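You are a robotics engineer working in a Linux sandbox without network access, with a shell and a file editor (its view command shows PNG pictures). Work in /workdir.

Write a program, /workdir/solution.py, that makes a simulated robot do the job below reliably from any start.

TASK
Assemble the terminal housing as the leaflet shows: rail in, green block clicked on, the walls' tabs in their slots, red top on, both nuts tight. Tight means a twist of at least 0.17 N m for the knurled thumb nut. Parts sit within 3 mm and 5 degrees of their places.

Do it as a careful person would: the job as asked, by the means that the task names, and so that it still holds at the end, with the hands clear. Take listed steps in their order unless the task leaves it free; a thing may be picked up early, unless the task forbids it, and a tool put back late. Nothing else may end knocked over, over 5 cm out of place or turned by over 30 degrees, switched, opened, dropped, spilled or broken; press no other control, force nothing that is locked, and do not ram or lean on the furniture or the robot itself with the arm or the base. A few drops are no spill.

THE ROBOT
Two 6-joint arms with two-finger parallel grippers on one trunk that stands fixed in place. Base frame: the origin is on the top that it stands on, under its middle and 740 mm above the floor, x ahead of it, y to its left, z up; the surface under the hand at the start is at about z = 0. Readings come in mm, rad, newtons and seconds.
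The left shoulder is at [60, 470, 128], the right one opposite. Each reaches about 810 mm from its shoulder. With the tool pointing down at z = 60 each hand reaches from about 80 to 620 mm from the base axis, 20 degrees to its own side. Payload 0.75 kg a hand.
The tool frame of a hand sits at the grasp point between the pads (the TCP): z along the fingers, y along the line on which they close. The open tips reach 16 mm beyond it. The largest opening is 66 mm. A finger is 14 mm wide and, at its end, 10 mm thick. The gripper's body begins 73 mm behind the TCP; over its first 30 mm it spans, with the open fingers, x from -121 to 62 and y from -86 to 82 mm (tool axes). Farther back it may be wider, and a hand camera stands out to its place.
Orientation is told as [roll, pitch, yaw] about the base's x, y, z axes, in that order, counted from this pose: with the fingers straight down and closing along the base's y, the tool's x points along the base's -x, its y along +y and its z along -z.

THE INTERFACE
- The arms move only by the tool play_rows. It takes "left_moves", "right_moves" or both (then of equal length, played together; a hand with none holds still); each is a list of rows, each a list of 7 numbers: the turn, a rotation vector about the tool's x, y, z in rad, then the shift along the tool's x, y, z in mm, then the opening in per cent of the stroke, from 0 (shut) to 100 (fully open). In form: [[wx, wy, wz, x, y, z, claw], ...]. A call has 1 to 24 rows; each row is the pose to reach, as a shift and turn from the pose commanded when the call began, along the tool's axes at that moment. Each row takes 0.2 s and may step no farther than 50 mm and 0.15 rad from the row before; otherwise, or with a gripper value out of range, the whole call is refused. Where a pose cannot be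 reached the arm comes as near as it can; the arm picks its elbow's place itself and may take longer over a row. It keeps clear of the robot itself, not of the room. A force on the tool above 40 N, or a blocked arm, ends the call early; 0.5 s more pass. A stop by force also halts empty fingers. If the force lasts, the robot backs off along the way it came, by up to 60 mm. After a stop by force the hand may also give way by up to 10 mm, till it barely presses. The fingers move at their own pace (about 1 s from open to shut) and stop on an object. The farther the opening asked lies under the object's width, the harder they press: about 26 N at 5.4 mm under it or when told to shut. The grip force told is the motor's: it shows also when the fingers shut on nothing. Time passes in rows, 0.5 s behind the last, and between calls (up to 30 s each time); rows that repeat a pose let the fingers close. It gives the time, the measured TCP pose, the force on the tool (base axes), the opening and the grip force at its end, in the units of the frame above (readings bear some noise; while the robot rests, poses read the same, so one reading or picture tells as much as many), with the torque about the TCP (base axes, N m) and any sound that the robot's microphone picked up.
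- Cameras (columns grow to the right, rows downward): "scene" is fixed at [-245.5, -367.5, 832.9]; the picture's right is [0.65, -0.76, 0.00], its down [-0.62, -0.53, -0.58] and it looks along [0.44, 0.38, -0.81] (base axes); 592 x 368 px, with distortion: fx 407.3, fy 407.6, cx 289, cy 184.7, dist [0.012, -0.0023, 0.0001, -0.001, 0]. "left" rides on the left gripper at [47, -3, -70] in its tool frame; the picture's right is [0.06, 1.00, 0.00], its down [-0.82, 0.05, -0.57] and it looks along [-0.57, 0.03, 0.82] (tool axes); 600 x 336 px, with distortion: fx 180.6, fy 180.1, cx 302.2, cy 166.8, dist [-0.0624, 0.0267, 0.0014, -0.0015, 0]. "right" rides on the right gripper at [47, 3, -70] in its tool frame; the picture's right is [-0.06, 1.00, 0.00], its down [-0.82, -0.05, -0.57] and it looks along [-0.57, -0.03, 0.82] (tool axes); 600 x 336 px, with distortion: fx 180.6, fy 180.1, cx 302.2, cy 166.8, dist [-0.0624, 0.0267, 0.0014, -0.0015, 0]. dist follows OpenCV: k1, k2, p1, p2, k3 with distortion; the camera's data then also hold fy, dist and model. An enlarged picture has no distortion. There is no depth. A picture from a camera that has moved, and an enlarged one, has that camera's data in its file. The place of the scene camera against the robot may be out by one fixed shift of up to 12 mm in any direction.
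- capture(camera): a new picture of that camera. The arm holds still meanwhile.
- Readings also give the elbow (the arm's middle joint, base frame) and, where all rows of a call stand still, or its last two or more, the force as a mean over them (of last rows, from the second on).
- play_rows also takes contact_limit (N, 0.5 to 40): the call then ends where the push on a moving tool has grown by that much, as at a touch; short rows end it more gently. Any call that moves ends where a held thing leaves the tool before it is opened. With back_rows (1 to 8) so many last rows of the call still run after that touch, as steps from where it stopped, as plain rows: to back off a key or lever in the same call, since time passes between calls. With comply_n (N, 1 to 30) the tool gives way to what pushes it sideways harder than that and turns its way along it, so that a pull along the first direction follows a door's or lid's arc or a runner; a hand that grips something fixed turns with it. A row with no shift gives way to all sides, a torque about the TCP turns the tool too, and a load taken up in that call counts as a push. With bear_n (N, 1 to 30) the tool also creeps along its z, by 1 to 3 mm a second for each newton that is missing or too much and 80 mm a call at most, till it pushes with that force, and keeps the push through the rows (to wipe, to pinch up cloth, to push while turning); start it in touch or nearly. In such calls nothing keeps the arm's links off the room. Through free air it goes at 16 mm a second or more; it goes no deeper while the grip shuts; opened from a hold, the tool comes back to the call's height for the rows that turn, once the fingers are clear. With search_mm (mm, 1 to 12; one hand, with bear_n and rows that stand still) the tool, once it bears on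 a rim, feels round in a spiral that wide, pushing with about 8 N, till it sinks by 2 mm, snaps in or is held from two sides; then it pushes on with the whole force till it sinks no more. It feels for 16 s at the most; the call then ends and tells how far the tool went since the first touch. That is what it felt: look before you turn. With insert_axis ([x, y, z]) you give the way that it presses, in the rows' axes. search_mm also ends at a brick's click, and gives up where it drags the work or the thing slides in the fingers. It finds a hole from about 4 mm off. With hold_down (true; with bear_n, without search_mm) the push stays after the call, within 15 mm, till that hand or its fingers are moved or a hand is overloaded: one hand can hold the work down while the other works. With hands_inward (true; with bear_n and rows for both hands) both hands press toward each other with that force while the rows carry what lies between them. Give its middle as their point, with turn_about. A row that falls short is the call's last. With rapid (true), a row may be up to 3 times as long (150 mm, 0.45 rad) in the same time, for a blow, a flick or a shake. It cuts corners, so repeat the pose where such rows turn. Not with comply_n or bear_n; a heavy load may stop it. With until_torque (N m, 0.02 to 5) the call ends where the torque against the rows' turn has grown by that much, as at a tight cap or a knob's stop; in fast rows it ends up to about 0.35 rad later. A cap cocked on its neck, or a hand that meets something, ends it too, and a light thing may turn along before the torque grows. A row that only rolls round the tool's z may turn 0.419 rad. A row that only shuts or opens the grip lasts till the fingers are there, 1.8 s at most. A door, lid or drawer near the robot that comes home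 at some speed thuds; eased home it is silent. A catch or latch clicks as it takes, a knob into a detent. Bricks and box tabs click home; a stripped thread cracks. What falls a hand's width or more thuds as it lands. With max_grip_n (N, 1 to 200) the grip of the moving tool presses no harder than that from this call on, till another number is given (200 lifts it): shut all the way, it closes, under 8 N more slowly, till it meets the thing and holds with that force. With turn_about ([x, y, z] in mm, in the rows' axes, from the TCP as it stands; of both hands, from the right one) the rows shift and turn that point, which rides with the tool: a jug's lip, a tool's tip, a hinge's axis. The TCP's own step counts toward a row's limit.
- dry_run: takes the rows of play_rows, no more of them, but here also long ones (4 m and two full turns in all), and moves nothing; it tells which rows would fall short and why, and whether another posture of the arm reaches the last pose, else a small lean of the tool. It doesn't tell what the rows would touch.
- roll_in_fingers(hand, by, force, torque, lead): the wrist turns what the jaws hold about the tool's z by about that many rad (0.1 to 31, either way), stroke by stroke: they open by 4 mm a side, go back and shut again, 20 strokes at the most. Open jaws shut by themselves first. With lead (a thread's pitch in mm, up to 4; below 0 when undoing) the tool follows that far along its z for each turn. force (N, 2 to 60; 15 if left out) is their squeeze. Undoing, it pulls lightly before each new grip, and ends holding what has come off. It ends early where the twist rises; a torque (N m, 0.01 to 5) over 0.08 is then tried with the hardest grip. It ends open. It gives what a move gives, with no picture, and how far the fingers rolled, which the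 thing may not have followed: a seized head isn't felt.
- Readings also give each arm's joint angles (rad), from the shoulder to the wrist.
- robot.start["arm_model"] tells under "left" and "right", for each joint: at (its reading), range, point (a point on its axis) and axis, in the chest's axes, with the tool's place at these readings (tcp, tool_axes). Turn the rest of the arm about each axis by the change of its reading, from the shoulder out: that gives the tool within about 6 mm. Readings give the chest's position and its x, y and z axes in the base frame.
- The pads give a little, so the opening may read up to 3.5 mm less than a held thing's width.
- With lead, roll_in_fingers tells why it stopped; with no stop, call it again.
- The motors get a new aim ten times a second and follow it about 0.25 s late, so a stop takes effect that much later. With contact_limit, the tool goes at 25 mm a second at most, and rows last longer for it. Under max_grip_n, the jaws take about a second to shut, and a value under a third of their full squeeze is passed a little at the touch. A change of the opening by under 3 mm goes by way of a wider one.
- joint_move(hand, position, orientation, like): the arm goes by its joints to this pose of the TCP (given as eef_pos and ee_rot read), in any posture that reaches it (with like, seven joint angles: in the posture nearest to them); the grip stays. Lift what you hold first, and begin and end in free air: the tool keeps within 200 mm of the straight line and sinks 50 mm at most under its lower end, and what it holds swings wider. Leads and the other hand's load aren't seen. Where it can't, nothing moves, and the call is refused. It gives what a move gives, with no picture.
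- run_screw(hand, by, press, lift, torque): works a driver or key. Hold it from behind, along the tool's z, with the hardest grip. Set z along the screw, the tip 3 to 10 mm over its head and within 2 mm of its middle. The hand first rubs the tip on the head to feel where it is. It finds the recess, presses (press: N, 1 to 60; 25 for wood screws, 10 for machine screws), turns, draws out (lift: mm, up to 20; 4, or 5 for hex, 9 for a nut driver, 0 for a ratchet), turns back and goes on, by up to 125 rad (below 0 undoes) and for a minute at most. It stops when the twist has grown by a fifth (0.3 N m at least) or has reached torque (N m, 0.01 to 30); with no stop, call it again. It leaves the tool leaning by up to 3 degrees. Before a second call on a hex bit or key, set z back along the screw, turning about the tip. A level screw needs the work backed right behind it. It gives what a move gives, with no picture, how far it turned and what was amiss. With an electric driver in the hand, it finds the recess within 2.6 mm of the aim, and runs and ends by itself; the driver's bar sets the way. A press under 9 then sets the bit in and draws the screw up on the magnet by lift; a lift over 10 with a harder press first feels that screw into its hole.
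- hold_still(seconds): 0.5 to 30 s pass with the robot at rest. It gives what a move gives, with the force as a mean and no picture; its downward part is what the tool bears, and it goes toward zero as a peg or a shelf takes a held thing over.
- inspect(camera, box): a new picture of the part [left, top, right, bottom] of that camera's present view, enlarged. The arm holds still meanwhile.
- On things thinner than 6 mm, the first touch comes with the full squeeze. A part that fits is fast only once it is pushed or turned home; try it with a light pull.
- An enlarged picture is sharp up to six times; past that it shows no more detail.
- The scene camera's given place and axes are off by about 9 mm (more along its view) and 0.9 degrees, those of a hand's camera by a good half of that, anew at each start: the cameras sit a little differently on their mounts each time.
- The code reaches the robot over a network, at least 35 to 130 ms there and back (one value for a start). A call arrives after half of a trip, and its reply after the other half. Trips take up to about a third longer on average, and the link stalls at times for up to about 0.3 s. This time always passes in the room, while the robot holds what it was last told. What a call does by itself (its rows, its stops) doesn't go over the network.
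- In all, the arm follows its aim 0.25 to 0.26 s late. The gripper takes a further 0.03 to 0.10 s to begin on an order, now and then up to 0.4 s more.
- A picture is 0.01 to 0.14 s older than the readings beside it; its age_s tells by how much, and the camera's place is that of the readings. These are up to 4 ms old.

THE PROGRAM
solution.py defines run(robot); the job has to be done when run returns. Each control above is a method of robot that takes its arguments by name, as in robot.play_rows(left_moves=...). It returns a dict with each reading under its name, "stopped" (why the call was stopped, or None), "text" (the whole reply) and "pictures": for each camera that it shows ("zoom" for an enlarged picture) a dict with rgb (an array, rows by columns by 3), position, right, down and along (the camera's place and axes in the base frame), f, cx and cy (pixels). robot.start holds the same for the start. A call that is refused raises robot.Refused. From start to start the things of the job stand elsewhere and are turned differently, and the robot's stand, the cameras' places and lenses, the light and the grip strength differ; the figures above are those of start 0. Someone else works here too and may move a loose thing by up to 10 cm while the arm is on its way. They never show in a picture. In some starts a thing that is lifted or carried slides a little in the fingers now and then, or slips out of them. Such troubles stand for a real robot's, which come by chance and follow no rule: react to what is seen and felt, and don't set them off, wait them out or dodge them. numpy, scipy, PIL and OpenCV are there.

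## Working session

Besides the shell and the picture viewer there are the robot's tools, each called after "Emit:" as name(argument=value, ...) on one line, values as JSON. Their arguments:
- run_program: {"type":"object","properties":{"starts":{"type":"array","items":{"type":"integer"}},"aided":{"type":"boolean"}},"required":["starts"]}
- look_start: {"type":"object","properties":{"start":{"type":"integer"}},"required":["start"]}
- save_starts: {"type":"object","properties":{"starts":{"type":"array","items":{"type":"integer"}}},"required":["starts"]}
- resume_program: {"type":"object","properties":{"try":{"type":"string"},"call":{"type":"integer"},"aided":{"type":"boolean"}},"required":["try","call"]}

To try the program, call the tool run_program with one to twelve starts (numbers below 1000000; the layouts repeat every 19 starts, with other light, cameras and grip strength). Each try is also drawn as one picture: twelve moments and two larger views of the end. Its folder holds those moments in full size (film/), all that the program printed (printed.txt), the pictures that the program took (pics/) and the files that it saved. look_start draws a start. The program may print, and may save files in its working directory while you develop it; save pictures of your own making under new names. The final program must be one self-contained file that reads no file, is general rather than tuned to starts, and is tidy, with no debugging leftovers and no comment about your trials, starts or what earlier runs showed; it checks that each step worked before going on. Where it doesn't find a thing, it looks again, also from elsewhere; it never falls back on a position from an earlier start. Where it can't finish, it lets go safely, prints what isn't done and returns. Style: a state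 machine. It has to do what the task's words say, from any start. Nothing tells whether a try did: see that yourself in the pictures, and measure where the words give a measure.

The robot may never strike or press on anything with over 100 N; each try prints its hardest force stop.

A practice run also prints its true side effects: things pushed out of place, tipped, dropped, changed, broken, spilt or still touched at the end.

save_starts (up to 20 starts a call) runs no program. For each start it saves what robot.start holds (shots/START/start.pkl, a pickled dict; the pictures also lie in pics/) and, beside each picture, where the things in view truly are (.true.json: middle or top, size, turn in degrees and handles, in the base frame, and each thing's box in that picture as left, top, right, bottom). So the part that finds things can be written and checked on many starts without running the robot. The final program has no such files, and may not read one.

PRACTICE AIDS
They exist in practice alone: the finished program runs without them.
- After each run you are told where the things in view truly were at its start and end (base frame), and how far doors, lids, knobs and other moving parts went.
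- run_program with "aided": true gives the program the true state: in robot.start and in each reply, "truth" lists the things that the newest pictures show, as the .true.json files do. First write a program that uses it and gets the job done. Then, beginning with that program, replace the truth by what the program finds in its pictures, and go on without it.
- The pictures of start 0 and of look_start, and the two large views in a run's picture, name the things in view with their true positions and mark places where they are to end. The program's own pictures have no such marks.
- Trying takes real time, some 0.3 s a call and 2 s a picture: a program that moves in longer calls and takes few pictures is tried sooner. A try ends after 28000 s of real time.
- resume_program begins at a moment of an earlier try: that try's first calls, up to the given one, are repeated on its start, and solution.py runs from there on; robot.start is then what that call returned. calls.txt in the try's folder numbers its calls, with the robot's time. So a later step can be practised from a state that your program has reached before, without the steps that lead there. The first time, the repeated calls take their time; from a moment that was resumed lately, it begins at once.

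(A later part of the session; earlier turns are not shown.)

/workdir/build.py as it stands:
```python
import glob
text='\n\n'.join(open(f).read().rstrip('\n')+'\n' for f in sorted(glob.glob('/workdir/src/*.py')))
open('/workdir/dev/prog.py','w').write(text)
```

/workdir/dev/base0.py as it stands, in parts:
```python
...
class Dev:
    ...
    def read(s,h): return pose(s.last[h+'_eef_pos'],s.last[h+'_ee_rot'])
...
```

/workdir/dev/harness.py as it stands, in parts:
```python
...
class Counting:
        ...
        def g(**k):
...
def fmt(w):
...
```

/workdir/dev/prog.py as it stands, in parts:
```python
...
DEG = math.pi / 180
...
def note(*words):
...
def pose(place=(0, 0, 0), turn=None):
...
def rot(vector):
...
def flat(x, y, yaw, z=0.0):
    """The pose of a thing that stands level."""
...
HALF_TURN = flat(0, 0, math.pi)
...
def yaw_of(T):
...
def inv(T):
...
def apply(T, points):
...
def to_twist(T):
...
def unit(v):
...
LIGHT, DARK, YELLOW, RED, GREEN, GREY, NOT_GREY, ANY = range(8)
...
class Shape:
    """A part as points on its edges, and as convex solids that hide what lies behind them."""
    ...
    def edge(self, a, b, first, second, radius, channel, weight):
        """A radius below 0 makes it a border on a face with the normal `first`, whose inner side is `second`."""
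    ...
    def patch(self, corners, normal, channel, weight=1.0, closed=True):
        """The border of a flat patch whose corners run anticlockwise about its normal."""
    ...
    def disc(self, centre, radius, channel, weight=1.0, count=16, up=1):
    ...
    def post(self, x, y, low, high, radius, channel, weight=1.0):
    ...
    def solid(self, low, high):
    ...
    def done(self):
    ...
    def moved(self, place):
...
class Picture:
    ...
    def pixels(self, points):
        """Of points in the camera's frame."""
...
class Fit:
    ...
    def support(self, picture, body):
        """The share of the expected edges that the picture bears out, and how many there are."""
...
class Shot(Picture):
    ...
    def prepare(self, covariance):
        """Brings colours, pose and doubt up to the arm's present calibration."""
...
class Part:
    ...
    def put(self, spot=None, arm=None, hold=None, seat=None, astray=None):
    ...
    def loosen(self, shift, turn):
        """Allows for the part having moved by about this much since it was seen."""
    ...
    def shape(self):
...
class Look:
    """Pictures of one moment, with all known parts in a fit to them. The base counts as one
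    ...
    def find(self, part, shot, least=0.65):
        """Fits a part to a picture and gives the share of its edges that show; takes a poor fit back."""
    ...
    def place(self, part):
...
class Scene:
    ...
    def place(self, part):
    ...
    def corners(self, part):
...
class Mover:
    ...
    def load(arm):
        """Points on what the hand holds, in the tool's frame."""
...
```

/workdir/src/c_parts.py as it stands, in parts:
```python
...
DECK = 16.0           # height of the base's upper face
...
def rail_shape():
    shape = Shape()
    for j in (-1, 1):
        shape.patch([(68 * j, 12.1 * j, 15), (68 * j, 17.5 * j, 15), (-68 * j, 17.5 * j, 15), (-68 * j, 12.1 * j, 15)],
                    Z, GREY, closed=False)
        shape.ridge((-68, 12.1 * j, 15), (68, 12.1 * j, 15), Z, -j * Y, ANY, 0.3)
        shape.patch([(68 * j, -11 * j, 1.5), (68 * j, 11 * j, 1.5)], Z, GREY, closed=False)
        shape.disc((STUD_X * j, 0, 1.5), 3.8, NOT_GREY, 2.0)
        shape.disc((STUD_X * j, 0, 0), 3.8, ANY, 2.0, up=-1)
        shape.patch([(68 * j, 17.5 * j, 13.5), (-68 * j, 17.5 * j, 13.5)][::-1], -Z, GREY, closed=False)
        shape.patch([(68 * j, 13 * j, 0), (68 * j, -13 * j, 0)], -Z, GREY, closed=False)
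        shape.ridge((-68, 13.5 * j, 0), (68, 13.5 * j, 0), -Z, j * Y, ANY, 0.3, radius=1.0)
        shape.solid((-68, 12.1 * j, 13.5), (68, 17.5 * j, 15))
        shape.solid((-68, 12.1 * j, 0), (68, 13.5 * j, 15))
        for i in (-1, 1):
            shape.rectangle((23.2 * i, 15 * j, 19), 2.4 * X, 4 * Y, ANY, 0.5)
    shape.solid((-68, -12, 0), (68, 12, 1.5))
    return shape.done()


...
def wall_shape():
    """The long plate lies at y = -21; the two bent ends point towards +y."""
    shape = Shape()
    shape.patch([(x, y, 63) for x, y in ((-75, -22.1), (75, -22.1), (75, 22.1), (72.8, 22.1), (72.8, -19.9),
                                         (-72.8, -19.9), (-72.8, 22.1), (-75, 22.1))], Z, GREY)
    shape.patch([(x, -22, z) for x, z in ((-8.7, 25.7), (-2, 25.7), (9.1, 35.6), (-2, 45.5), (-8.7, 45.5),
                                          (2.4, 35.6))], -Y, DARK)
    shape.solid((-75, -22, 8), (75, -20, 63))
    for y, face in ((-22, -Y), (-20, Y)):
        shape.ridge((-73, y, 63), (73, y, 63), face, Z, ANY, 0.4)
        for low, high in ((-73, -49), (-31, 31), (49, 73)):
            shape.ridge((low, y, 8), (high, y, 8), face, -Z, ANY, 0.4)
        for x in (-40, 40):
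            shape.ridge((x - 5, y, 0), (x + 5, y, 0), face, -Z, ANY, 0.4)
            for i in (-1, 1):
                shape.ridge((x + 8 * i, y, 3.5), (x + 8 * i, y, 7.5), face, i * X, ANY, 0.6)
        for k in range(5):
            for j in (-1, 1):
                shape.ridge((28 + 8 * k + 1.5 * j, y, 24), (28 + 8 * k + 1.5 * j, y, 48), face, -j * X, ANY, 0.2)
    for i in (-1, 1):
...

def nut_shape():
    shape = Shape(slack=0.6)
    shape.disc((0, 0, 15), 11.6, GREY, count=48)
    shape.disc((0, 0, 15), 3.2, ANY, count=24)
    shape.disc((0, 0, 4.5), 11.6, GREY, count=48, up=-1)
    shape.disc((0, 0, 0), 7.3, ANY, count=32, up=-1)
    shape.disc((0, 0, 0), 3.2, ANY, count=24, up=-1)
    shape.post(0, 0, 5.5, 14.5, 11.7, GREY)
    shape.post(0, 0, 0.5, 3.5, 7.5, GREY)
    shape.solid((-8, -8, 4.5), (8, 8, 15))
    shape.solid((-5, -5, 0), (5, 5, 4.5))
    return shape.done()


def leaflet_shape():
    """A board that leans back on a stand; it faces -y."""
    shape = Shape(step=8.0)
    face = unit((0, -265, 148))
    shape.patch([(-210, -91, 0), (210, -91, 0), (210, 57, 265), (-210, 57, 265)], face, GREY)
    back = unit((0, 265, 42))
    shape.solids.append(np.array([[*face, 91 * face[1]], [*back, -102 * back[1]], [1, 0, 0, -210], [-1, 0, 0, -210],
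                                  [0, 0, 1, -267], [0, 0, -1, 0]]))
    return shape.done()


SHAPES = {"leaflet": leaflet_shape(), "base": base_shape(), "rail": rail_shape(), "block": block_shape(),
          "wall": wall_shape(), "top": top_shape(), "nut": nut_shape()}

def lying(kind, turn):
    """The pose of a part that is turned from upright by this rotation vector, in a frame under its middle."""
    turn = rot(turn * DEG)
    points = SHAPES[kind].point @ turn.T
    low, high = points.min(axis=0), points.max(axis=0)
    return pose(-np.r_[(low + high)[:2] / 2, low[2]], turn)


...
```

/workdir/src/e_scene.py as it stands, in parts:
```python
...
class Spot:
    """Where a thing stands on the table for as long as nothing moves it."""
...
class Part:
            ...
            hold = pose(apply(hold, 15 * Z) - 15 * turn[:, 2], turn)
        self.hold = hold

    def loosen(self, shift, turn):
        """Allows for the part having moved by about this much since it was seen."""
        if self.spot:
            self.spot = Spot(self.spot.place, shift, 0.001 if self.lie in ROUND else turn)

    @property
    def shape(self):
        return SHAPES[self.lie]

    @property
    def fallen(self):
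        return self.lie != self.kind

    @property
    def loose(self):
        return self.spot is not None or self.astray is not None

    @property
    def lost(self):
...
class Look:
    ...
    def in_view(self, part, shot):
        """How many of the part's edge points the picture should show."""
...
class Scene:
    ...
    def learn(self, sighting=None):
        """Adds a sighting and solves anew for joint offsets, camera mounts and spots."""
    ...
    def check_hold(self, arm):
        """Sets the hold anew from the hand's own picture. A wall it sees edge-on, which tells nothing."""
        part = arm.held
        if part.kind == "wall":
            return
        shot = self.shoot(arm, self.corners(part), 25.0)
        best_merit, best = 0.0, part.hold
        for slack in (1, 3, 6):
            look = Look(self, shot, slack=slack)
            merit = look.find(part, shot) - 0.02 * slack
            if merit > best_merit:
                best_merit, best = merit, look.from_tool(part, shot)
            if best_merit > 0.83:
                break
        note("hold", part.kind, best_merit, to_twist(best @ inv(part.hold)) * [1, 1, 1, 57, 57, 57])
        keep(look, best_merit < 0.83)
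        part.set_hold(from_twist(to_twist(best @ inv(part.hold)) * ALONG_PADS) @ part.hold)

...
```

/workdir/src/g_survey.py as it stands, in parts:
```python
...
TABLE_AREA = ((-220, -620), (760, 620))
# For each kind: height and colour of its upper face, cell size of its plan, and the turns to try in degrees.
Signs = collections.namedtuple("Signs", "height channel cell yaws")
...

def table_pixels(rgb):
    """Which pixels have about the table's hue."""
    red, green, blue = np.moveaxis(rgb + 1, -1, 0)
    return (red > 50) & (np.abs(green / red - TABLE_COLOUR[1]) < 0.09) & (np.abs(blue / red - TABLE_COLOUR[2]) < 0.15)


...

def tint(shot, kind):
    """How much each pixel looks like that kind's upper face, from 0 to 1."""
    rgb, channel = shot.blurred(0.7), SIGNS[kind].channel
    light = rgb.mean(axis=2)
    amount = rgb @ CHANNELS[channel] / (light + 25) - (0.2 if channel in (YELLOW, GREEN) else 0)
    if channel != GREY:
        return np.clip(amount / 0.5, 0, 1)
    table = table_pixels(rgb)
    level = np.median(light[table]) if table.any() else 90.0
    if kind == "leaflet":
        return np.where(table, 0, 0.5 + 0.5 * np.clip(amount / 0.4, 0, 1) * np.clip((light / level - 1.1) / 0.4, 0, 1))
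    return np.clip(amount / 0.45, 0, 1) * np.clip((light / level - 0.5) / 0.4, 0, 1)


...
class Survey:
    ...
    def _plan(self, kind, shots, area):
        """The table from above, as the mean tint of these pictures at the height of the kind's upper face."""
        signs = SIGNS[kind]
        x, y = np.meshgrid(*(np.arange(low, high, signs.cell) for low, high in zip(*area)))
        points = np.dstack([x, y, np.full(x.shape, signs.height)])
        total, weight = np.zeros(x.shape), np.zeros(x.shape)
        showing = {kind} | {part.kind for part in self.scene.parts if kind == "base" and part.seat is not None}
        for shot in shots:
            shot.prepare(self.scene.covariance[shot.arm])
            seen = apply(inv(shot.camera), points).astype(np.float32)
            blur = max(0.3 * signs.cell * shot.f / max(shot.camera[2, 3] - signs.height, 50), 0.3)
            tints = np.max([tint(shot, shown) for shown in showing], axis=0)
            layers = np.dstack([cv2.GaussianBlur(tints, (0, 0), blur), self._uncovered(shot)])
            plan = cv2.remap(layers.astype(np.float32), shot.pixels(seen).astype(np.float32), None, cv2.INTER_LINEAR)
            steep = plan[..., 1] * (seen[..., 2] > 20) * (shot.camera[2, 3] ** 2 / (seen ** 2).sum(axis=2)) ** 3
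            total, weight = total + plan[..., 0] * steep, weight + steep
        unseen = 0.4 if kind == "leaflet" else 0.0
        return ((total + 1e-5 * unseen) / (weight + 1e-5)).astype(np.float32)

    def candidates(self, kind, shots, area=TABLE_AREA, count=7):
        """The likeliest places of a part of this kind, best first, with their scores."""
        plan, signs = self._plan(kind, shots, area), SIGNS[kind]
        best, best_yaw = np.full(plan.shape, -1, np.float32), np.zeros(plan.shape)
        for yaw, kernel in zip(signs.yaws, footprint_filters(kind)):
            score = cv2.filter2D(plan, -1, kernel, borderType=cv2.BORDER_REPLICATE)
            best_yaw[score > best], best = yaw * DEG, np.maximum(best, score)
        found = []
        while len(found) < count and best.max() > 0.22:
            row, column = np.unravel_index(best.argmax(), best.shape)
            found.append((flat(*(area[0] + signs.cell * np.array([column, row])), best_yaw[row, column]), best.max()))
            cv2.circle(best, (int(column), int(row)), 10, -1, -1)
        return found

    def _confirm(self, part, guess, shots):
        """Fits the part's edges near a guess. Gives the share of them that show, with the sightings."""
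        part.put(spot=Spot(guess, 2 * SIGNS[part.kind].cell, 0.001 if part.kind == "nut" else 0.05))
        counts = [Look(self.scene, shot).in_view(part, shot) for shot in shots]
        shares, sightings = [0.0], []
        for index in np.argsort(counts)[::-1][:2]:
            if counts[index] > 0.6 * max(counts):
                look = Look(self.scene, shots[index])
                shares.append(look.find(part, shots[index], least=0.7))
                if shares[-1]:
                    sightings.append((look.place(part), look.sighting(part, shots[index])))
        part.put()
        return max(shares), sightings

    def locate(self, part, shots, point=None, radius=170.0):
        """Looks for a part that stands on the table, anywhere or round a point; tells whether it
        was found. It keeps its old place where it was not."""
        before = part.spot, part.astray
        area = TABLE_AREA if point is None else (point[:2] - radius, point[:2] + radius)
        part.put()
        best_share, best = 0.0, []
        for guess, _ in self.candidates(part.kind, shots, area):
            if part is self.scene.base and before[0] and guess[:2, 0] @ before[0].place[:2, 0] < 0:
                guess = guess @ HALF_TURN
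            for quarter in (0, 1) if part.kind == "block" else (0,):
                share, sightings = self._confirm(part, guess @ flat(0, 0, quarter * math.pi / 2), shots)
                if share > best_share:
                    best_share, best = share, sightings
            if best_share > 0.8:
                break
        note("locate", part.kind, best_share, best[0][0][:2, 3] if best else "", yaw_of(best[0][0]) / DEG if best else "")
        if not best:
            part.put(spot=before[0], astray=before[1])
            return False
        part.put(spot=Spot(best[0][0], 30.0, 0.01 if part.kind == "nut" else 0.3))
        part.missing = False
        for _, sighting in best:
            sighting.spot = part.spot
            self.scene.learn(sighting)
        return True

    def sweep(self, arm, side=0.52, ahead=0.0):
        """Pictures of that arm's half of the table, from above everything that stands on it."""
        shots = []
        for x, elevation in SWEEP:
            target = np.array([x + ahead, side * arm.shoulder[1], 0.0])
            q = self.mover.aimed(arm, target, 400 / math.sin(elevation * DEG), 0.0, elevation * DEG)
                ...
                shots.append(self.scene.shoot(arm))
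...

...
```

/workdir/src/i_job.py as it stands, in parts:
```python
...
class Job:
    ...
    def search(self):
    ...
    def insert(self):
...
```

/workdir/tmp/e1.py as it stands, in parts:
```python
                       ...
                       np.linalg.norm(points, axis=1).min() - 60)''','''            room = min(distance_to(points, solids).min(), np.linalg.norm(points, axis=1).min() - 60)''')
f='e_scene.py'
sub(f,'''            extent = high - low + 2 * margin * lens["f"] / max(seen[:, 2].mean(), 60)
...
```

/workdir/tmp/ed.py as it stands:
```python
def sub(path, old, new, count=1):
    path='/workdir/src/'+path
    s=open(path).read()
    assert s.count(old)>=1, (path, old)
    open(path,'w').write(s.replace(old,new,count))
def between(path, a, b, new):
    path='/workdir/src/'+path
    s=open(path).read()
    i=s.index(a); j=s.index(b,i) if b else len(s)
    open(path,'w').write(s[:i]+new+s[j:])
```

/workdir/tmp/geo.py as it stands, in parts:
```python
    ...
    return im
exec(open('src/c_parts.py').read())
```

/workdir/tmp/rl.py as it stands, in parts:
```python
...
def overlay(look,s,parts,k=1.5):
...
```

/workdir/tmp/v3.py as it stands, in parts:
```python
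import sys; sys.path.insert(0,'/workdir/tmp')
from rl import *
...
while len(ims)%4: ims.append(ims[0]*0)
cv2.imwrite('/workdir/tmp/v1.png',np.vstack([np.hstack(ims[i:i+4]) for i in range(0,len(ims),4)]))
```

```bash
cd /workdir && grep -vE "settle|^ +File|^    |check.* (1.00|0.9.) |hold.* (0.9.|1.00) " runs/025_start110/notes.txt | tail -n +12 | cut -c1-130
```

```text
63 locate nut 1.00 [478.5 40.9] -0.00
63 locate nut 0.98 [378.4 245.3] 0.00
63 == CHOOSE
63 reverse rail over right
75 grip 34.10 33.10 [0.5 -0.4 -0.5]
86 check rail over left 0.00 [0.0 -0.0 0.0 0.0 0.0 0.0]
88 check rail over left 0.00 [0.0 -0.0 0.0 -0.0 -0.0 -0.0]
90 check rail over left 0.00 [0.0 -0.0 0.0 -0.0 0.0 0.0]
95 take 26.30 32.60
106 staged -2.13
107 hold rail 0.71 [-0.1 0.3 0.2 -0.6 -0.2 0.5]
123 photos rail over 3 [169.6 -87.4 0.0] 135.17
123 forward rail over left
134 grip 26.40 33.20 [-0.0 0.7 0.4]
142 check rail right 0.00 [-0.0 -0.0 0.0 -0.0 0.0 -0.0]
144 check rail right 0.00 [-0.0 0.0 -0.0 -0.0 0.0 0.0]
146 check rail right 0.00 [-0.0 0.0 0.0 0.0 -0.0 0.0]
151 take 34.00 33.50
157 hold rail 0.00 [0.0 0.0 0.0 0.0 0.0 0.0]
163 staged -1.35
178 photos rail 3 [170.0 -90.5 0.0] 134.89
178 reverse block over right
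188 grip 43.00 32.90 [-0.3 0.2 -0.8]
200 check block over left 0.81 [-0.0 0.2 0.2 -0.3 -0.2 -0.1]
207 take 38.90 32.70
218 staged 0.39
234 photos block over 3 [111.2 92.1 0.0] 135.15
234 forward block over left
237 check block left 0.79 [0.0 -0.2 0.5 0.0 0.0 0.2]
239 check block left 0.82 [0.0 0.1 0.3 0.0 0.0 0.1]
242 check block left 0.83 [-0.1 0.2 0.0 0.0 -0.0 -0.0]
245 grip 43.30 32.10 [-0.1 0.4 -0.5]
247 hold block 0.88 [-0.4 -0.0 1.4 0.4 -1.7 0.1]
256 check block right 0.87 [0.3 -0.3 0.5 -0.0 -0.6 -0.1]
258 check block right 0.88 [-0.2 -0.3 0.2 0.4 0.3 0.1]
260 take 38.90 33.10
265 hold block 0.88 [-0.1 -0.0 -0.3 -0.4 0.1 -0.1]
271 staged -1.15
287 photos block 3 [110.6 90.4 0.0] -45.10
287 reverse block on side left
299 grip 42.80 32.80 [-0.9 -1.4 -0.8]
311 check block on side right 0.00 [-0.0 -0.0 -0.0 -0.0 -0.0 -0.0]
313 take 39.00 32.30
321 hold block 0.82 [-0.8 0.1 -0.0 -0.1 -0.1 -0.2]
324 staged -1.61
325 hold block 0.83 [0.2 0.0 -0.4 -0.2 -0.3 -0.0]
340 photos block on side 3 [109.3 89.2 0.0] -135.05
340 forward block on side left
343 check block left 0.85 [0.5 0.0 -0.1 0.0 0.0 0.5]
349 grip 39.20 32.80 [1.3 0.2 0.3]
367 take 42.90 32.70
379 staged -1.18
386 reverse block on end left
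396 grip 39.00 32.40 [0.3 -0.2 -0.7]
409 check block on end right 0.00 [0.0 0.0 -0.0 -0.0 -0.0 -0.0]
411 take 43.00 32.90
417 hold block 0.79 [-0.6 0.0 1.2 0.4 -0.6 0.2]
420 staged -2.47
421 hold block 0.87 [-0.0 0.1 -0.4 0.3 0.4 0.0]
436 photos block on end 3 [110.3 87.3 0.0] 135.07
436 forward block on end left
445 grip 42.80 32.70 [1.2 0.4 -0.3]
447 hold block 0.86 [0.5 0.0 0.4 -0.1 -0.1 0.1]
458 check block right 0.81 [0.4 0.3 -0.1 -0.1 -0.1 0.1]
460 take 38.70 32.60
465 hold block 0.86 [0.6 0.0 -0.7 -0.0 -0.1 -0.0]
471 staged -1.17
478 reverse wall over left
486 grip 1.00 33.40 [0.4 0.5 0.6]
503 take 0.90 33.00
513 staged -0.38
526 photos wall over 3 [379.8 -89.3 0.0] -134.96
526 forward wall over right
536 grip 1.10 33.00 [0.4 0.4 1.0]
544 check wall left 0.86 [2.6 0.7 0.8 0.2 -1.7 0.5]
546 check wall left 0.86 [0.0 0.0 -0.5 -0.1 0.0 0.0]
548 check wall left 0.86 [-0.4 -0.0 0.7 0.5 1.2 -0.0]
552 take 1.20 32.70
562 staged 0.82
576 photos wall 3 [229.0 180.0 0.0] 179.82
576 reverse wall on back left
584 grip 0.80 33.20 [-0.4 -0.9 -1.2]
595 check wall on back right 0.86 [0.3 1.0 -0.3 0.3 -0.1 -0.4]
599 take 0.90 33.20
608 staged 0.02
622 photos wall on back 3 [380.3 -88.6 0.0] -134.92
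622 forward wall on back right
632 grip 1.10 33.60 [0.9 0.8 1.1]
639 check wall left 0.84 [0.0 0.2 0.8 -0.1 -0.1 0.1]
641 check wall left 0.76 [-0.1 -0.3 0.6 0.7 0.0 0.3]
643 check wall left 0.00 [-0.0 0.0 -0.0 -0.0 0.0 -0.0]
645 take 1.30 33.30
654 staged -0.40
659 reverse wall on ends left
669 grip 0.80 32.80 [0.0 1.4 -0.5]
691 take 53.90 33.10
702 staged 1.49
715 photos wall on ends 3 [380.1 -91.7 0.0] -135.01
715 forward wall on ends right
724 grip 53.90 32.50 [-0.7 -0.1 0.1]
737 take 0.80 32.50
748 staged 1.57
755 reverse nut over left
769 grip 22.80 32.70 [-0.2 1.0 -0.6]
777 check nut over right 0.00 [0.0 0.0 0.0 -0.0 0.0 0.0]
781 check nut over right 0.85 [0.2 -0.1 0.0 0.0 0.3 -0.0]
784 take 22.60 32.80
792 hold nut 0.87 [-0.9 0.1 0.7 -0.2 0.9 0.0]
795 staged 1.95
811 photos nut over 3 [321.2 -117.2 0.0] -0.08
811 forward nut over right
822 grip 22.60 33.30 [-0.6 0.3 -0.4]
824 hold nut 0.89 [-0.2 0.2 -0.2 0.1 2.4 0.0]
831 check nut left 0.77 [-1.4 1.1 -3.4 0.2 0.7 0.0]
833 check nut left 0.67 [-0.9 0.6 -1.0 0.4 0.3 0.0]
835 check nut left 0.00 [-0.0 -0.0 0.0 0.0 0.0 0.0]
843 take 22.70 33.50
848 hold nut 0.75 [7.1 0.3 -0.6 -0.1 -6.2 0.0]
851 hold nut 0.86 [-6.7 0.0 6.0 0.0 2.0 0.0]
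854 staged 0.25
870 photos nut 3 [379.2 29.5 0.0] 0.01
870 reverse nut on rim left
881 grip 22.80 32.90 [-1.0 0.1 0.1]
890 check nut on rim right 0.00 [0.0 -0.0 -0.0 0.0 -0.0 -0.0]
892 check nut on rim right 0.00 [0.0 -0.0 -0.0 -0.0 -0.0 -0.0]
894 check nut on rim right 0.00 [-0.0 -0.0 -0.0 0.0 -0.0 0.0]
902 take 22.50 33.20
909 hold nut 0.62 [-10.7 -0.1 3.4 0.0 -0.2 0.1]
912 staged 2.53
913 hold nut 0.65 [-0.5 0.0 0.7 -0.0 -0.9 -0.0]
928 photos nut on rim 3 [320.3 87.7 0.0] 44.98
928 forward nut on rim left
931 check nut left 0.00 [-0.0 -0.0 -0.0 0.0 0.0 0.0]
931 Traceback (most recent call last):
prog.Setback: the nut is not where it was
```

```bash
cd /workdir && cat > tmp/v4.py <<'E'
import sys; sys.path.insert(0,'/workdir/tmp')
from rl import *
import re
rows=[]
for f in sorted(glob.glob(f'/workdir/runs/{sys.argv[1]}*/lie_*.pkl')):
    if not re.search(sys.argv[2],f): continue
    job,i,wide,close=pickle.load(open(f,'rb')); part=job.scene.parts[i]; ims=[]; sh=[]
    part.loosen(6.,.1)
    for s in close:
        look=Look(job.scene,s); sh.append(round(look.find(part,s,0.),2))
        k=float(sys.argv[3]); im=overlay(look,s,[part],k); c=((s.pixels(apply(inv(s.camera)@look.place(part),part.shape.corners.mean(0))))*k).astype(int)
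        im=cv2.copyMakeBorder(im,200,200,200,200,0); ims.append(im[c[1]+200-125:c[1]+200+125,c[0]+200-130:c[0]+200+130])
    print(os.path.basename(f),sh); rows.append(np.hstack(ims))
if len(rows)%2: rows.append(rows[0]*0)
cv2.imwrite('/workdir/tmp/v1.png',np.vstack([np.hstack(rows[i:i+2]) for i in range(0,len(rows),2)]))
E
python3 tmp/v4.py 025 'block|nut' 1.6
```

```text
lie_234_block_over.pkl [0.8, 0.96, 0.87]
lie_287_block.pkl [1.0, 0.97, 0.94]
lie_340_block_on_side.pkl [0.95, 0.98, 1.0]
lie_436_block_on_end.pkl [0.99, 0.98, 0.99]
lie_811_nut_over.pkl [1.0, 0.93, 0.92]
lie_870_nut.pkl [0.99, 0.95, 0.94]
lie_928_nut_on_rim.pkl [0.0, 0.0, 0.54]
```

View /workdir/tmp/v1.png

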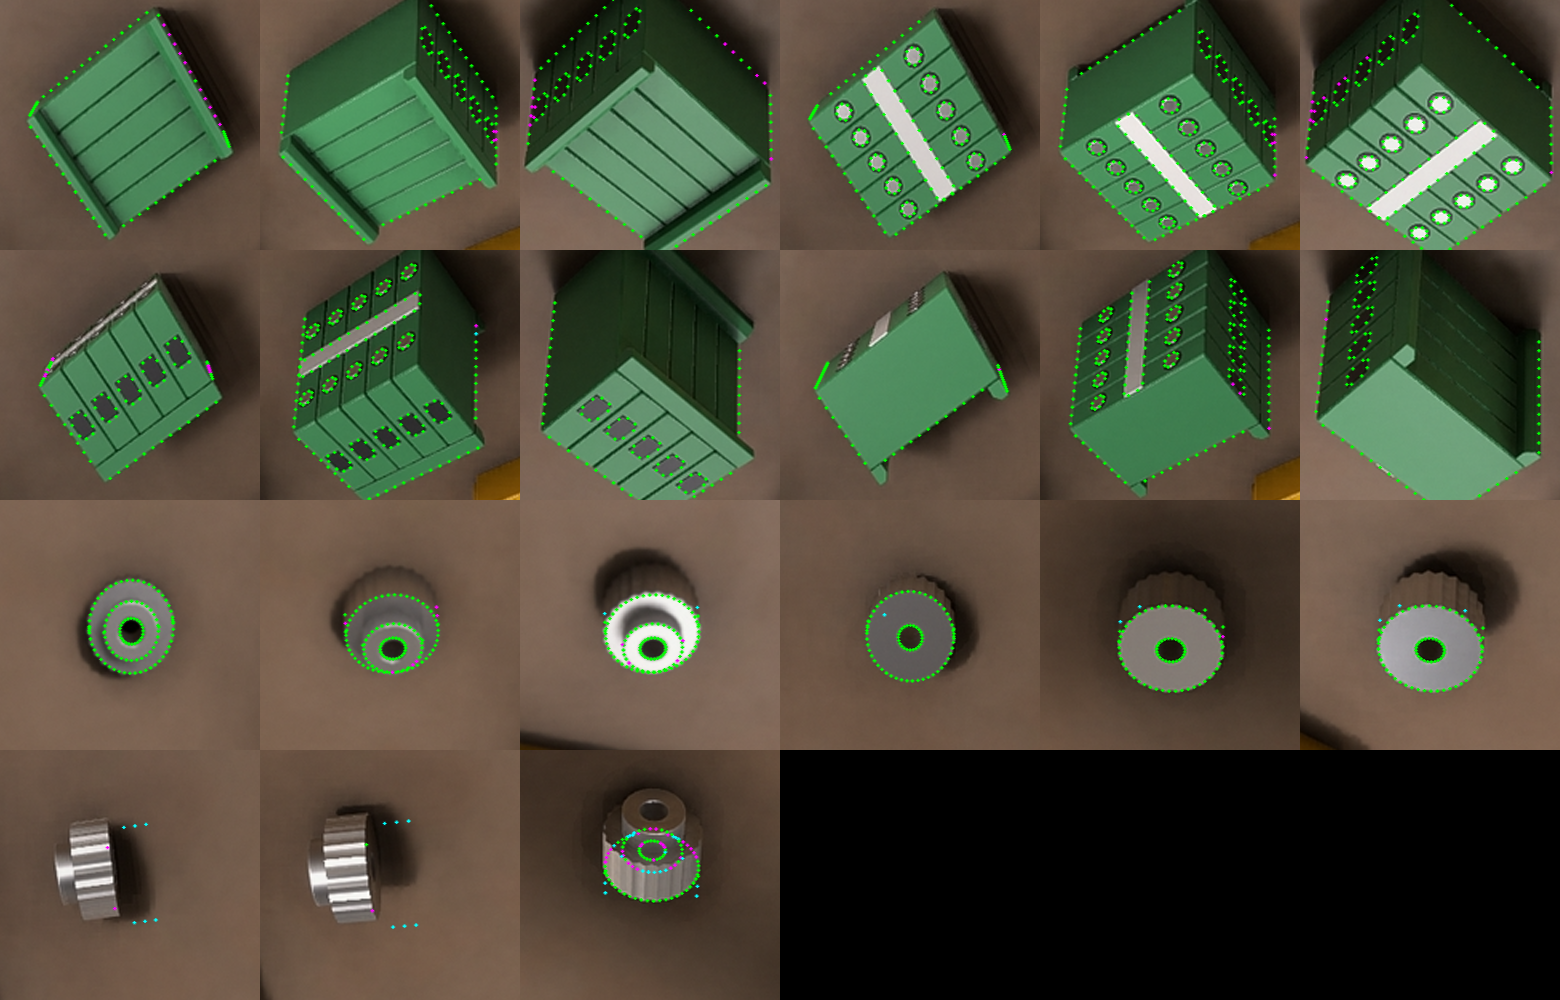

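```bash
cd /workdir && sed -i 's/c\[1\]+200-125:c\[1\]+200+125,c\[0\]+200-130:c\[0\]+200+130/c[1]+200-110:c[1]+200+110,c[0]+200-130:c[0]+200+130/' tmp/v4.py && python3 tmp/v4.py 025 'rail|wall' 1.0
```

```text
lie_123_rail_over.pkl [0.7, 0.87, 0.96]
lie_178_rail.pkl [1.0, 0.97, 0.92]
lie_526_wall_over.pkl [0.76, 0.67, 0.99]
lie_576_wall.pkl [1.0, 1.0, 0.99]
lie_622_wall_on_back.pkl [0.99, 0.95, 0.42]
lie_715_wall_on_ends.pkl [1.0, 0.99, 0.97]
```

View /workdir/tmp/v1.png

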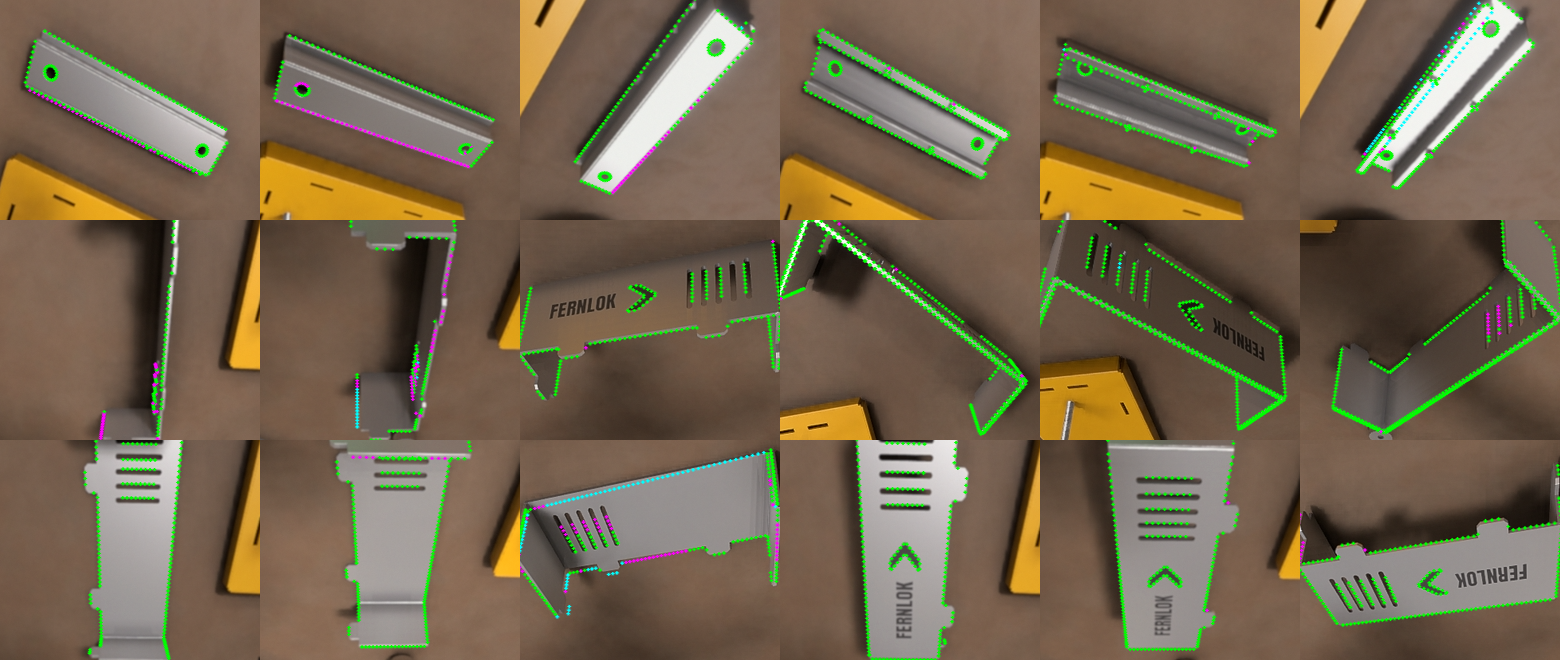

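```bash
cd /workdir && python3 - <<'E'
import sys; sys.path.insert(0,'tmp')
from ed import *
between('c_parts.py','def nut_shape','def leaflet_shape','''def nut_shape(on_rim=False):
    """On its rim, its -x side is up."""
    shape = Shape(slack=0.6)
    for z, radius, channel, count, up in ((15, 11.6, GREY, 48, 1), (15, 3.2, ANY, 24, 1), (5, 11.6, GREY, 48, -1),
                                          (0, 7.3, ANY, 32, -1), (0, 3.2, ANY, 24, -1)):
        if not (on_rim and channel == GREY):
            shape.disc((0, 0, z), radius, channel, count=count, up=up)
    if on_rim:
        arc = [rot(Z * angle * DEG) @ X for angle in range(112, 249, 8)]
        for (z, radius, inward), (a, b) in itertools.product(((15, 11.7, -Z), (5, 11.7, Z), (0, 7.3, Z)),
                                                             itertools.pairwise(arc)):
            shape.edge(radius * a + z * Z, radius * b + z * Z, unit(a + b), inward, -1, ANY, 2.0)
        shape.post(0, 0, 5.5, 14.5, 11.7, ANY)
    shape.solid((-8, -8, 5), (8, 8, 15))
    shape.solid((-5, -5, 0), (5, 5, 5))
    return shape.done()


''')
sub('c_parts.py','''    shape.solid((-75, -22, 8), (75, -20, 63))
''','''    shape.solid((-75, -22, 8), (75, -20, 63))
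    for low, high in ((-73, -49), (-31, 31), (49, 73)):
        shape.patch([(high, -22.1, 8), (low, -22.1, 8)], -Z, GREY, closed=False)
        shape.patch([(low, -19.9, 8), (high, -19.9, 8)], -Z, GREY, closed=False)
''')
between('c_parts.py','def lying(kind',None,'''# How a part may lie after a fall, by its turn from upright in degrees. Upright, its lie is named as its kind.
TUMBLES = {"rail over": 180 * X, "block over": 180 * X, "block on side": 90 * X, "block on end": 90 * Y,
           "wall over": 180 * Y, "wall on back": 90 * X, "wall on ends": -90 * X, "nut over": 180 * X,
           "nut on rim": 90 * Y}
ROUND = ("nut", "nut over")


def upright_frame(lie):
    """The upright part's frame, seen from one under the middle of the lying part."""
    turn = rot(TUMBLES[lie] * DEG)
    points = SHAPES[lie.split()[0]].point @ turn.T
    low, high = points.min(axis=0), points.max(axis=0)
    return pose(-np.r_[(low + high)[:2] / 2, low[2]], turn)


def fallen_shape(lie):
    """Metal looks grey only where it faces up; elsewhere it mirrors the table."""
    shape = (nut_shape(on_rim=True) if lie == "nut on rim" else SHAPES[lie.split()[0]]).moved(FALLEN[lie])
    shape.rows[(shape.channel == GREY) & (shape.first[:, 2] < 0.5), 13] = ANY
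    return shape.done()


FALLEN = {lie: upright_frame(lie) for lie in TUMBLES}
SHAPES.update({lie: fallen_shape(lie) for lie in TUMBLES})
''')
E
python3 build.py; python3 --version
cat > tmp/v5.py <<'E'
import sys; sys.path.insert(0,'/workdir/tmp')
from rl import *
for f,off in (('123_rail_over',0),('178_rail',0),('928_nut_on_rim',-11),('811_nut_over',0),('526_wall_over',0),('622_wall_on_back',0)):
    job,i,wide,close=pickle.load(open(f'/workdir/runs/025_start110/lie_{f}.pkl','rb')); part=job.scene.parts[i]
    P=job.scene.place(part)@pose((off,0,0)); part.put(astray=P)
    class Fake: pass
    for s in close: s.prepare(job.scene.covariance[s.arm])
    look=Look(job.scene,*close); sh=[round(look.find(part,s,0.),2) for s in close]
    print(f,sh,[round(look.fit.support(s,look.bodies[part])[0],2) for s in close],to_twist(inv(P)@look.place(part))*[1,1,1,57,57,57],look.place(part)[2,3].round(1))
    if 'rail_over' in f or 'rim' in f:
        ims=[]
        for s in close:
            k=2.5 if 'rim' in f else 2.; im=overlay(look,s,[part],k); c=((s.pixels(apply(inv(s.camera)@look.place(part),part.shape.corners.mean(0))))*k).astype(int)
            im=cv2.copyMakeBorder(im,300,300,300,300,0); ims.append(im[c[1]+300-170:c[1]+300+170,c[0]+300-250:c[0]+300+250])
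        cv2.imwrite(f'/workdir/tmp/a_{f}.png',np.hstack(ims))
cv2.imwrite('/workdir/tmp/v1.png',np.vstack([cv2.imread(f) for f in glob.glob('/workdir/tmp/a_*.png')]))
E
python3 tmp/v5.py
```

```text
Python 3.13.15
123_rail_over [0.96, 0.94, 0.93] [0.97, 0.94, 0.93] [-4.   1.2 -0.8  3.5  0.5  0.4] -0.8
178_rail [1.0, 0.98, 0.93] [1.0, 0.99, 0.93] [-0.2 -0.7 -0.5 -0.6  0.4  0.3] -0.5
928_nut_on_rim [0.99, 1.0, 1.0] [1.0, 1.0, 1.0] [-0.9  2.7  0.7 -0.2 -0.1  0.2] 0.7
811_nut_over [1.0, 0.99, 0.99] [1.0, 1.0, 0.99] [-0.8  1.4  1.3  0.9  0.2  0. ] 1.3
526_wall_over [0.99, 0.97, 0.95] [0.99, 0.97, 0.95] [ 1.6  0.4  0.5  0.4 -0.   0.2] 0.5
622_wall_on_back [0.99, 0.83, 0.66] [0.99, 0.83, 0.66] [ 0.2 -1.5  1.2  0.2 -0.1  0.4] 1.2
```

View /workdir/tmp/v1.png

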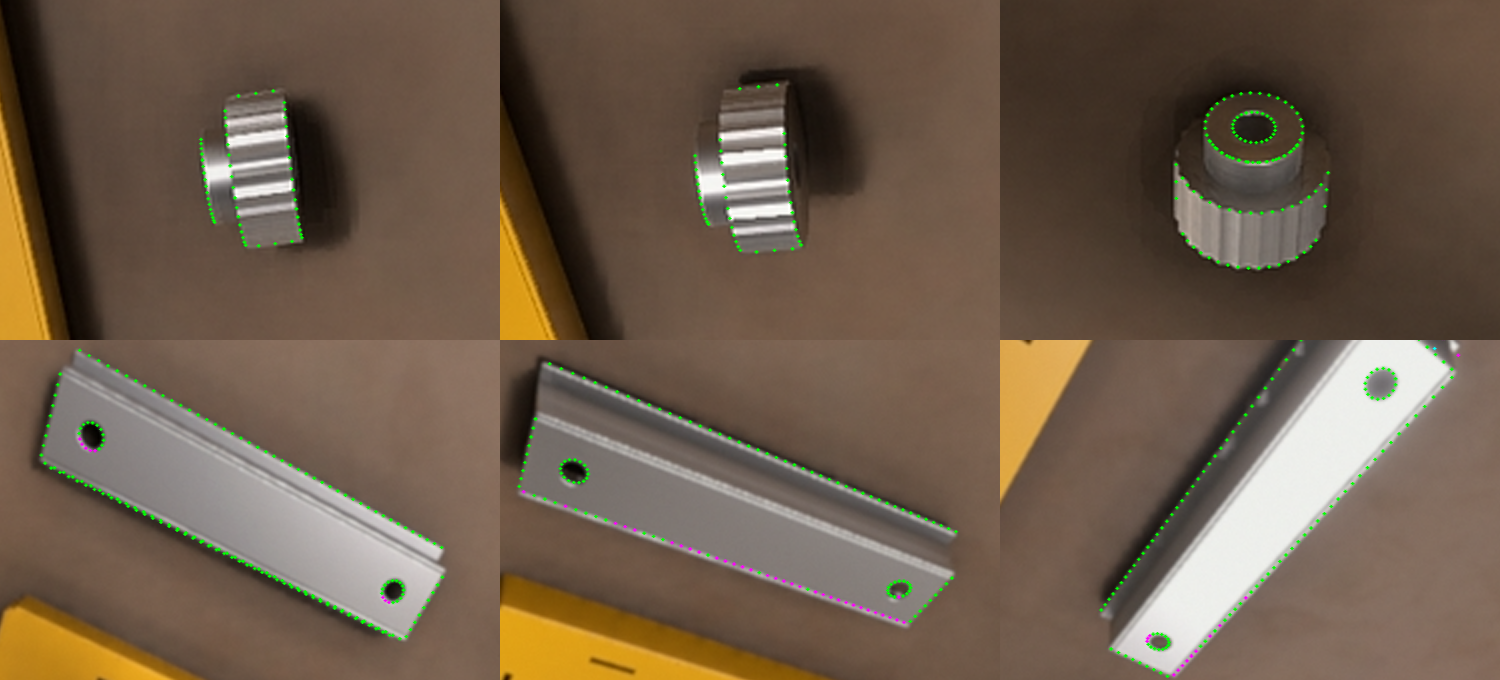

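```bash
cd /workdir && python3 - <<'E'
import sys; sys.path.insert(0,'tmp')
from ed import *
sub('c_parts.py','''[(68 * j, 17.5 * j, 13.5), (-68 * j, 17.5 * j, 13.5)][::-1], -Z''','''[(-68 * j, 17.5 * j, 14.5), (68 * j, 17.5 * j, 14.5)], -Z''')
sub('c_parts.py','ANY, 0.3, radius=1.0)','ANY, 0.3, radius=0.4)')
between('g_survey.py','# For each kind: height','def table_pixels','''# For each lie: height and colour of its upper face, cell size of its plan, the turns to try in the plan, and
# the further turns that give about the same footprint (in degrees).
Signs = collections.namedtuple("Signs", "height channel cell yaws alike", defaults=[(0,)])
SIGNS = {"leaflet": Signs(0.0, GREY, 6.0, range(0, 360, 3)),
         "base": Signs(DECK, YELLOW, 4.0, range(0, 180, 5)),
         "top": Signs(10.0, RED, 4.0, range(0, 180, 5)),
         "rail": Signs(15.0, GREY, 3.0, range(0, 180, 4)),
         "rail over": Signs(19.0, GREY, 3.0, range(0, 180, 4)),
         "block": Signs(30.5, GREEN, 3.0, range(0, 90, 6), (0, 90)),
         "block over": Signs(25.0, GREEN, 3.0, range(0, 90, 6), (0, 90)),
         "block on side": Signs(40.0, GREEN, 3.0, range(0, 180, 6), (0, 180)),
         "block on end": Signs(38.0, GREEN, 3.0, range(0, 180, 6), (0, 180)),
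         "wall": Signs(63.0, GREY, 2.5, range(0, 360, 4)),
         "wall over": Signs(55.0, GREY, 2.5, range(0, 360, 4)),
         "wall on back": Signs(2.0, GREY, 3.0, range(0, 180, 4), (0, 180)),
         "wall on ends": Signs(44.0, GREY, 3.0, range(0, 180, 4), (0, 180)),
         "nut": Signs(15.0, GREY, 2.5, range(1)),
         "nut over": Signs(12.0, GREY, 2.5, range(1)),
         "nut on rim": Signs(20.0, GREY, 2.5, range(1), range(0, 360, 45))}


''')
p='/workdir/src/g_survey.py'; s=open(p).read()
a=s.index('def tint('); b=s.index('    def _confirm(')
t=s[a:b].replace('that kind\'s upper face','the upper face of a part in this lie').replace('the kind\'s upper face','the lie\'s upper face').replace('a part of this kind','a part in this lie')
import re
t=re.sub(r'(?<![.\w])kind(?!\w)','lie',t)
t=t.replace('(12 if lie == "nut" else 0)','(12 if lie.startswith("nut") else 0)').replace('6 if lie == "wall" else 10','6 if lie in EDGE_ON else 10')
open(p,'w').write(s[:a]+t+s[b:])
sub('c_parts.py','ROUND = ("nut", "nut over")','ROUND, EDGE_ON = ("nut", "nut over"), ("wall", "wall over")      # as seen from above')
sub('e_scene.py','''        if part.kind == "wall":
            return''','''        if part.lie in EDGE_ON:
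            return''')
sub('e_scene.py','A wall it sees edge-on, which tells nothing.','A wall that it sees edge-on tells nothing.')
between('g_survey.py','    def _confirm(','    def sweep(','''    def _confirm(self, part, guess, shots):
        """Fits the part's edges near a guess. Gives a merit from the share of them that show, with the sightings."""
        turn = 0.001 if part.lie in ROUND else max(0.05, 3 / np.linalg.norm(part.shape.corners[0]))
        part.put(spot=Spot(guess, 2 * SIGNS[part.lie].cell, turn))
        counts = [Look(self.scene, shot).in_view(part, shot) for shot in shots]
        shares, sightings = [], []
        for index in np.argsort(counts)[::-1][:3]:
            if counts[index] > 0.4 * max(counts):
                look = Look(self.scene, shots[index])
                shares.append(look.find(part, shots[index], least=0.7) or 0.5)
                if shares[-1] > 0.5:
                    sightings.append((look.place(part), look.sighting(part, shots[index])))
        part.put()
        return (max(shares) + np.mean(shares)) / 2 if sightings else 0.0, sightings

    def locate(self, part, shots, point=None, radius=170.0, any_lie=False):
        """Looks for a part on the table, anywhere or round a point; tells whether it was found. It keeps its
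        old place where it was not."""
        lie, spot, astray = part.lie, part.spot, part.astray
        area = TABLE_AREA if point is None else (point[:2] - radius, point[:2] + radius)
        part.put()
        found = []
        for part.lie in part.lies if any_lie else [part.kind]:
            for guess, _ in self.candidates(part.lie, shots, area, 2 if any_lie else 7):
                if part is self.scene.base and spot and guess[:2, 0] @ spot.place[:2, 0] < 0:
                    guess = guess @ HALF_TURN
                fits = [self._confirm(part, guess @ flat(0, 0, turn * DEG), shots) for turn in SIGNS[part.lie].alike]
                found += [(merit, part.lie, sightings) for merit, sightings in fits if merit]
                if any(merit > 0.8 for merit, _ in fits):
                    break
        note("locate", part.kind, [(lie, merit, s[0][0][:2, 3], yaw_of(s[0][0]) / DEG) for merit, lie, s in sorted(found, key=lambda o: -o[0])[:3]])
        if not found:
            part.lie = lie
            part.put(spot=spot, astray=astray)
            return False
        _, part.lie, sightings = max(found, key=lambda option: option[0])
        part.put(spot=Spot(sightings[0][0], 30.0, 0.01 if part.lie in ROUND else 0.3))
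        part.missing = False
        for _, sighting in sightings:
            sighting.spot = part.spot
            self.scene.learn(sighting)
        return True

''')
sub('e_scene.py','''    @property
    def fallen(self):''','''    @property
    def lies(self):
        return [lie for lie in SHAPES if lie.startswith(self.kind)]

    @property
    def fallen(self):''')
E
python3 build.py
cat > tmp/v6.py <<'E'
import sys; sys.path.insert(0,'/workdir/tmp')
from rl import *
import re
prog.note=lambda *w: print('    ',' '.join(fmt(x) for x in w[2:])) if w[0]=='locate' else 0
for f in sorted(glob.glob(f'/workdir/runs/{sys.argv[1]}*/lie_*.pkl')):
    if len(sys.argv)>2 and not re.search(sys.argv[2],f): continue
    job,i,wide,close=pickle.load(open(f,'rb')); part=job.scene.parts[i]; P=job.scene.place(part); part.missing=True
    print(os.path.basename(f),P[:2,3],round(yaw_of(P)/DEG),end=' '); t=time.time()
    area=(P[:2,3]-170,P[:2,3]+170)
    c=sorted(((s,l,np.linalg.norm(g[:2,3]-P[:2,3])) for l in part.lies for g,s in job.finder.candidates(l,wide,area,2)),reverse=True)
    print(fmt(c[:3]))
    job.finder.locate(part,close,P[:3,3]+(8,-5,0),np.linalg.norm(part.shape.corners[0])+40,True); print('     %.0f s'%(time.time()-t)) if time.time()-t>15 else 0
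E
python3 tmp/v6.py 025
```

```text
lie_123_rail_over.pkl [169.6 -87.4] 135 [[0.79 rail 5.10] [0.69 rail over 5.10] [0.51 rail 38.29]]
     [[rail over 0.99 [172.7 -90.3] 135.92]]
lie_178_rail.pkl [170.  -90.5] 135 [[0.73 rail 2.24] [0.58 rail over 4.12] [0.47 rail 31.83]]
     [[rail 0.98 [170.5 -90.1] 135.26]]
lie_234_block_over.pkl [111.2  92.1] 135 [[0.85 block over 1.41] [0.84 block 1.41] [0.83 block on side 1.41]]
     [[block over 0.91 [111.2 92.3] 135.13]]
lie_287_block.pkl [110.6  90.4] -45 [[0.66 block 2.24] [0.65 block over 2.24] [0.65 block on side 1.41]]
     [[block 0.98 [108.7 89.8] 135.51] [block over 0.71 [110.3 90.6] 135.63]]
lie_340_block_on_side.pkl [109.3  89.2] -135 [[0.86 block on side 1.41] [0.74 block on end 2.24] [0.61 block over 2.24]]
     [[block on side 0.99 [109.0 89.1] -134.61]]
lie_436_block_on_end.pkl [110.3  87.3] 135 [[0.93 block on end 2.24] [0.90 block on side 2.24] [0.54 block 6.40]]
     [[block on end 0.98 [110.1 86.7] 135.80] [block on end 0.70 [110.2 86.8] -41.63]]
lie_526_wall_over.pkl [379.8 -89.3] -135 [[0.86 wall over 2.50] [0.72 wall 3.54] [0.55 wall over 42.43]]
     [[wall over 0.99 [379.4 -90.5] -134.58] [wall 0.72 [375.8 -94.1] -134.74]]
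lie_576_wall.pkl [229. 180.] 180 [[0.84 wall over 2.50] [0.72 wall 2.50] [0.54 wall 40.00]]
     [[wall 1.00 [228.5 179.2] 179.71] [wall over 0.91 [226.3 172.4] 179.71]]
lie_622_wall_on_back.pkl [380.3 -88.6] -135 [[0.69 wall on ends 2.24] [0.68 wall on back 16.49] [0.47 wall on back 20.62]]
     [[wall on back 0.95 [379.5 -86.9] -134.32] [wall on back 0.76 [373.8 -81.3] 45.68]]
lie_715_wall_on_ends.pkl [380.1 -91.7] -135 [[0.74 wall on ends 6.40] [0.57 wall on back 14.76] [0.46 wall 12.50]]
     [[wall on ends 0.99 [380.6 -91.5] -134.94]]
lie_811_nut_over.pkl [ 321.2 -117.2] 0 [[0.75 nut on rim 0.00] [0.73 nut 0.00] [0.72 nut over 3.54]]
     [[nut over 1.00 [321.0 -115.5] 0.00] [nut 0.93 [323.9 -116.9] 0.00] [nut on rim 0.68 [322.7 -116.8] -21.88]]
lie_870_nut.pkl [379.2  29.5] 0 [[0.81 nut 2.50] [0.81 nut over 0.00] [0.80 nut on rim 2.50]]
     [[nut 1.00 [378.3 29.2] -0.00]]
lie_928_nut_on_rim.pkl [320.3  87.7] 45 [[0.62 nut over 12.50] [0.62 nut 12.50] [0.60 nut on rim 12.50]]
     [[nut on rim 0.99 [309.5 80.8] 45.41] [nut on rim 0.84 [313.0 84.3] -135.05] [nut on rim 0.83 [309.5 80.8] 45.52]]
```

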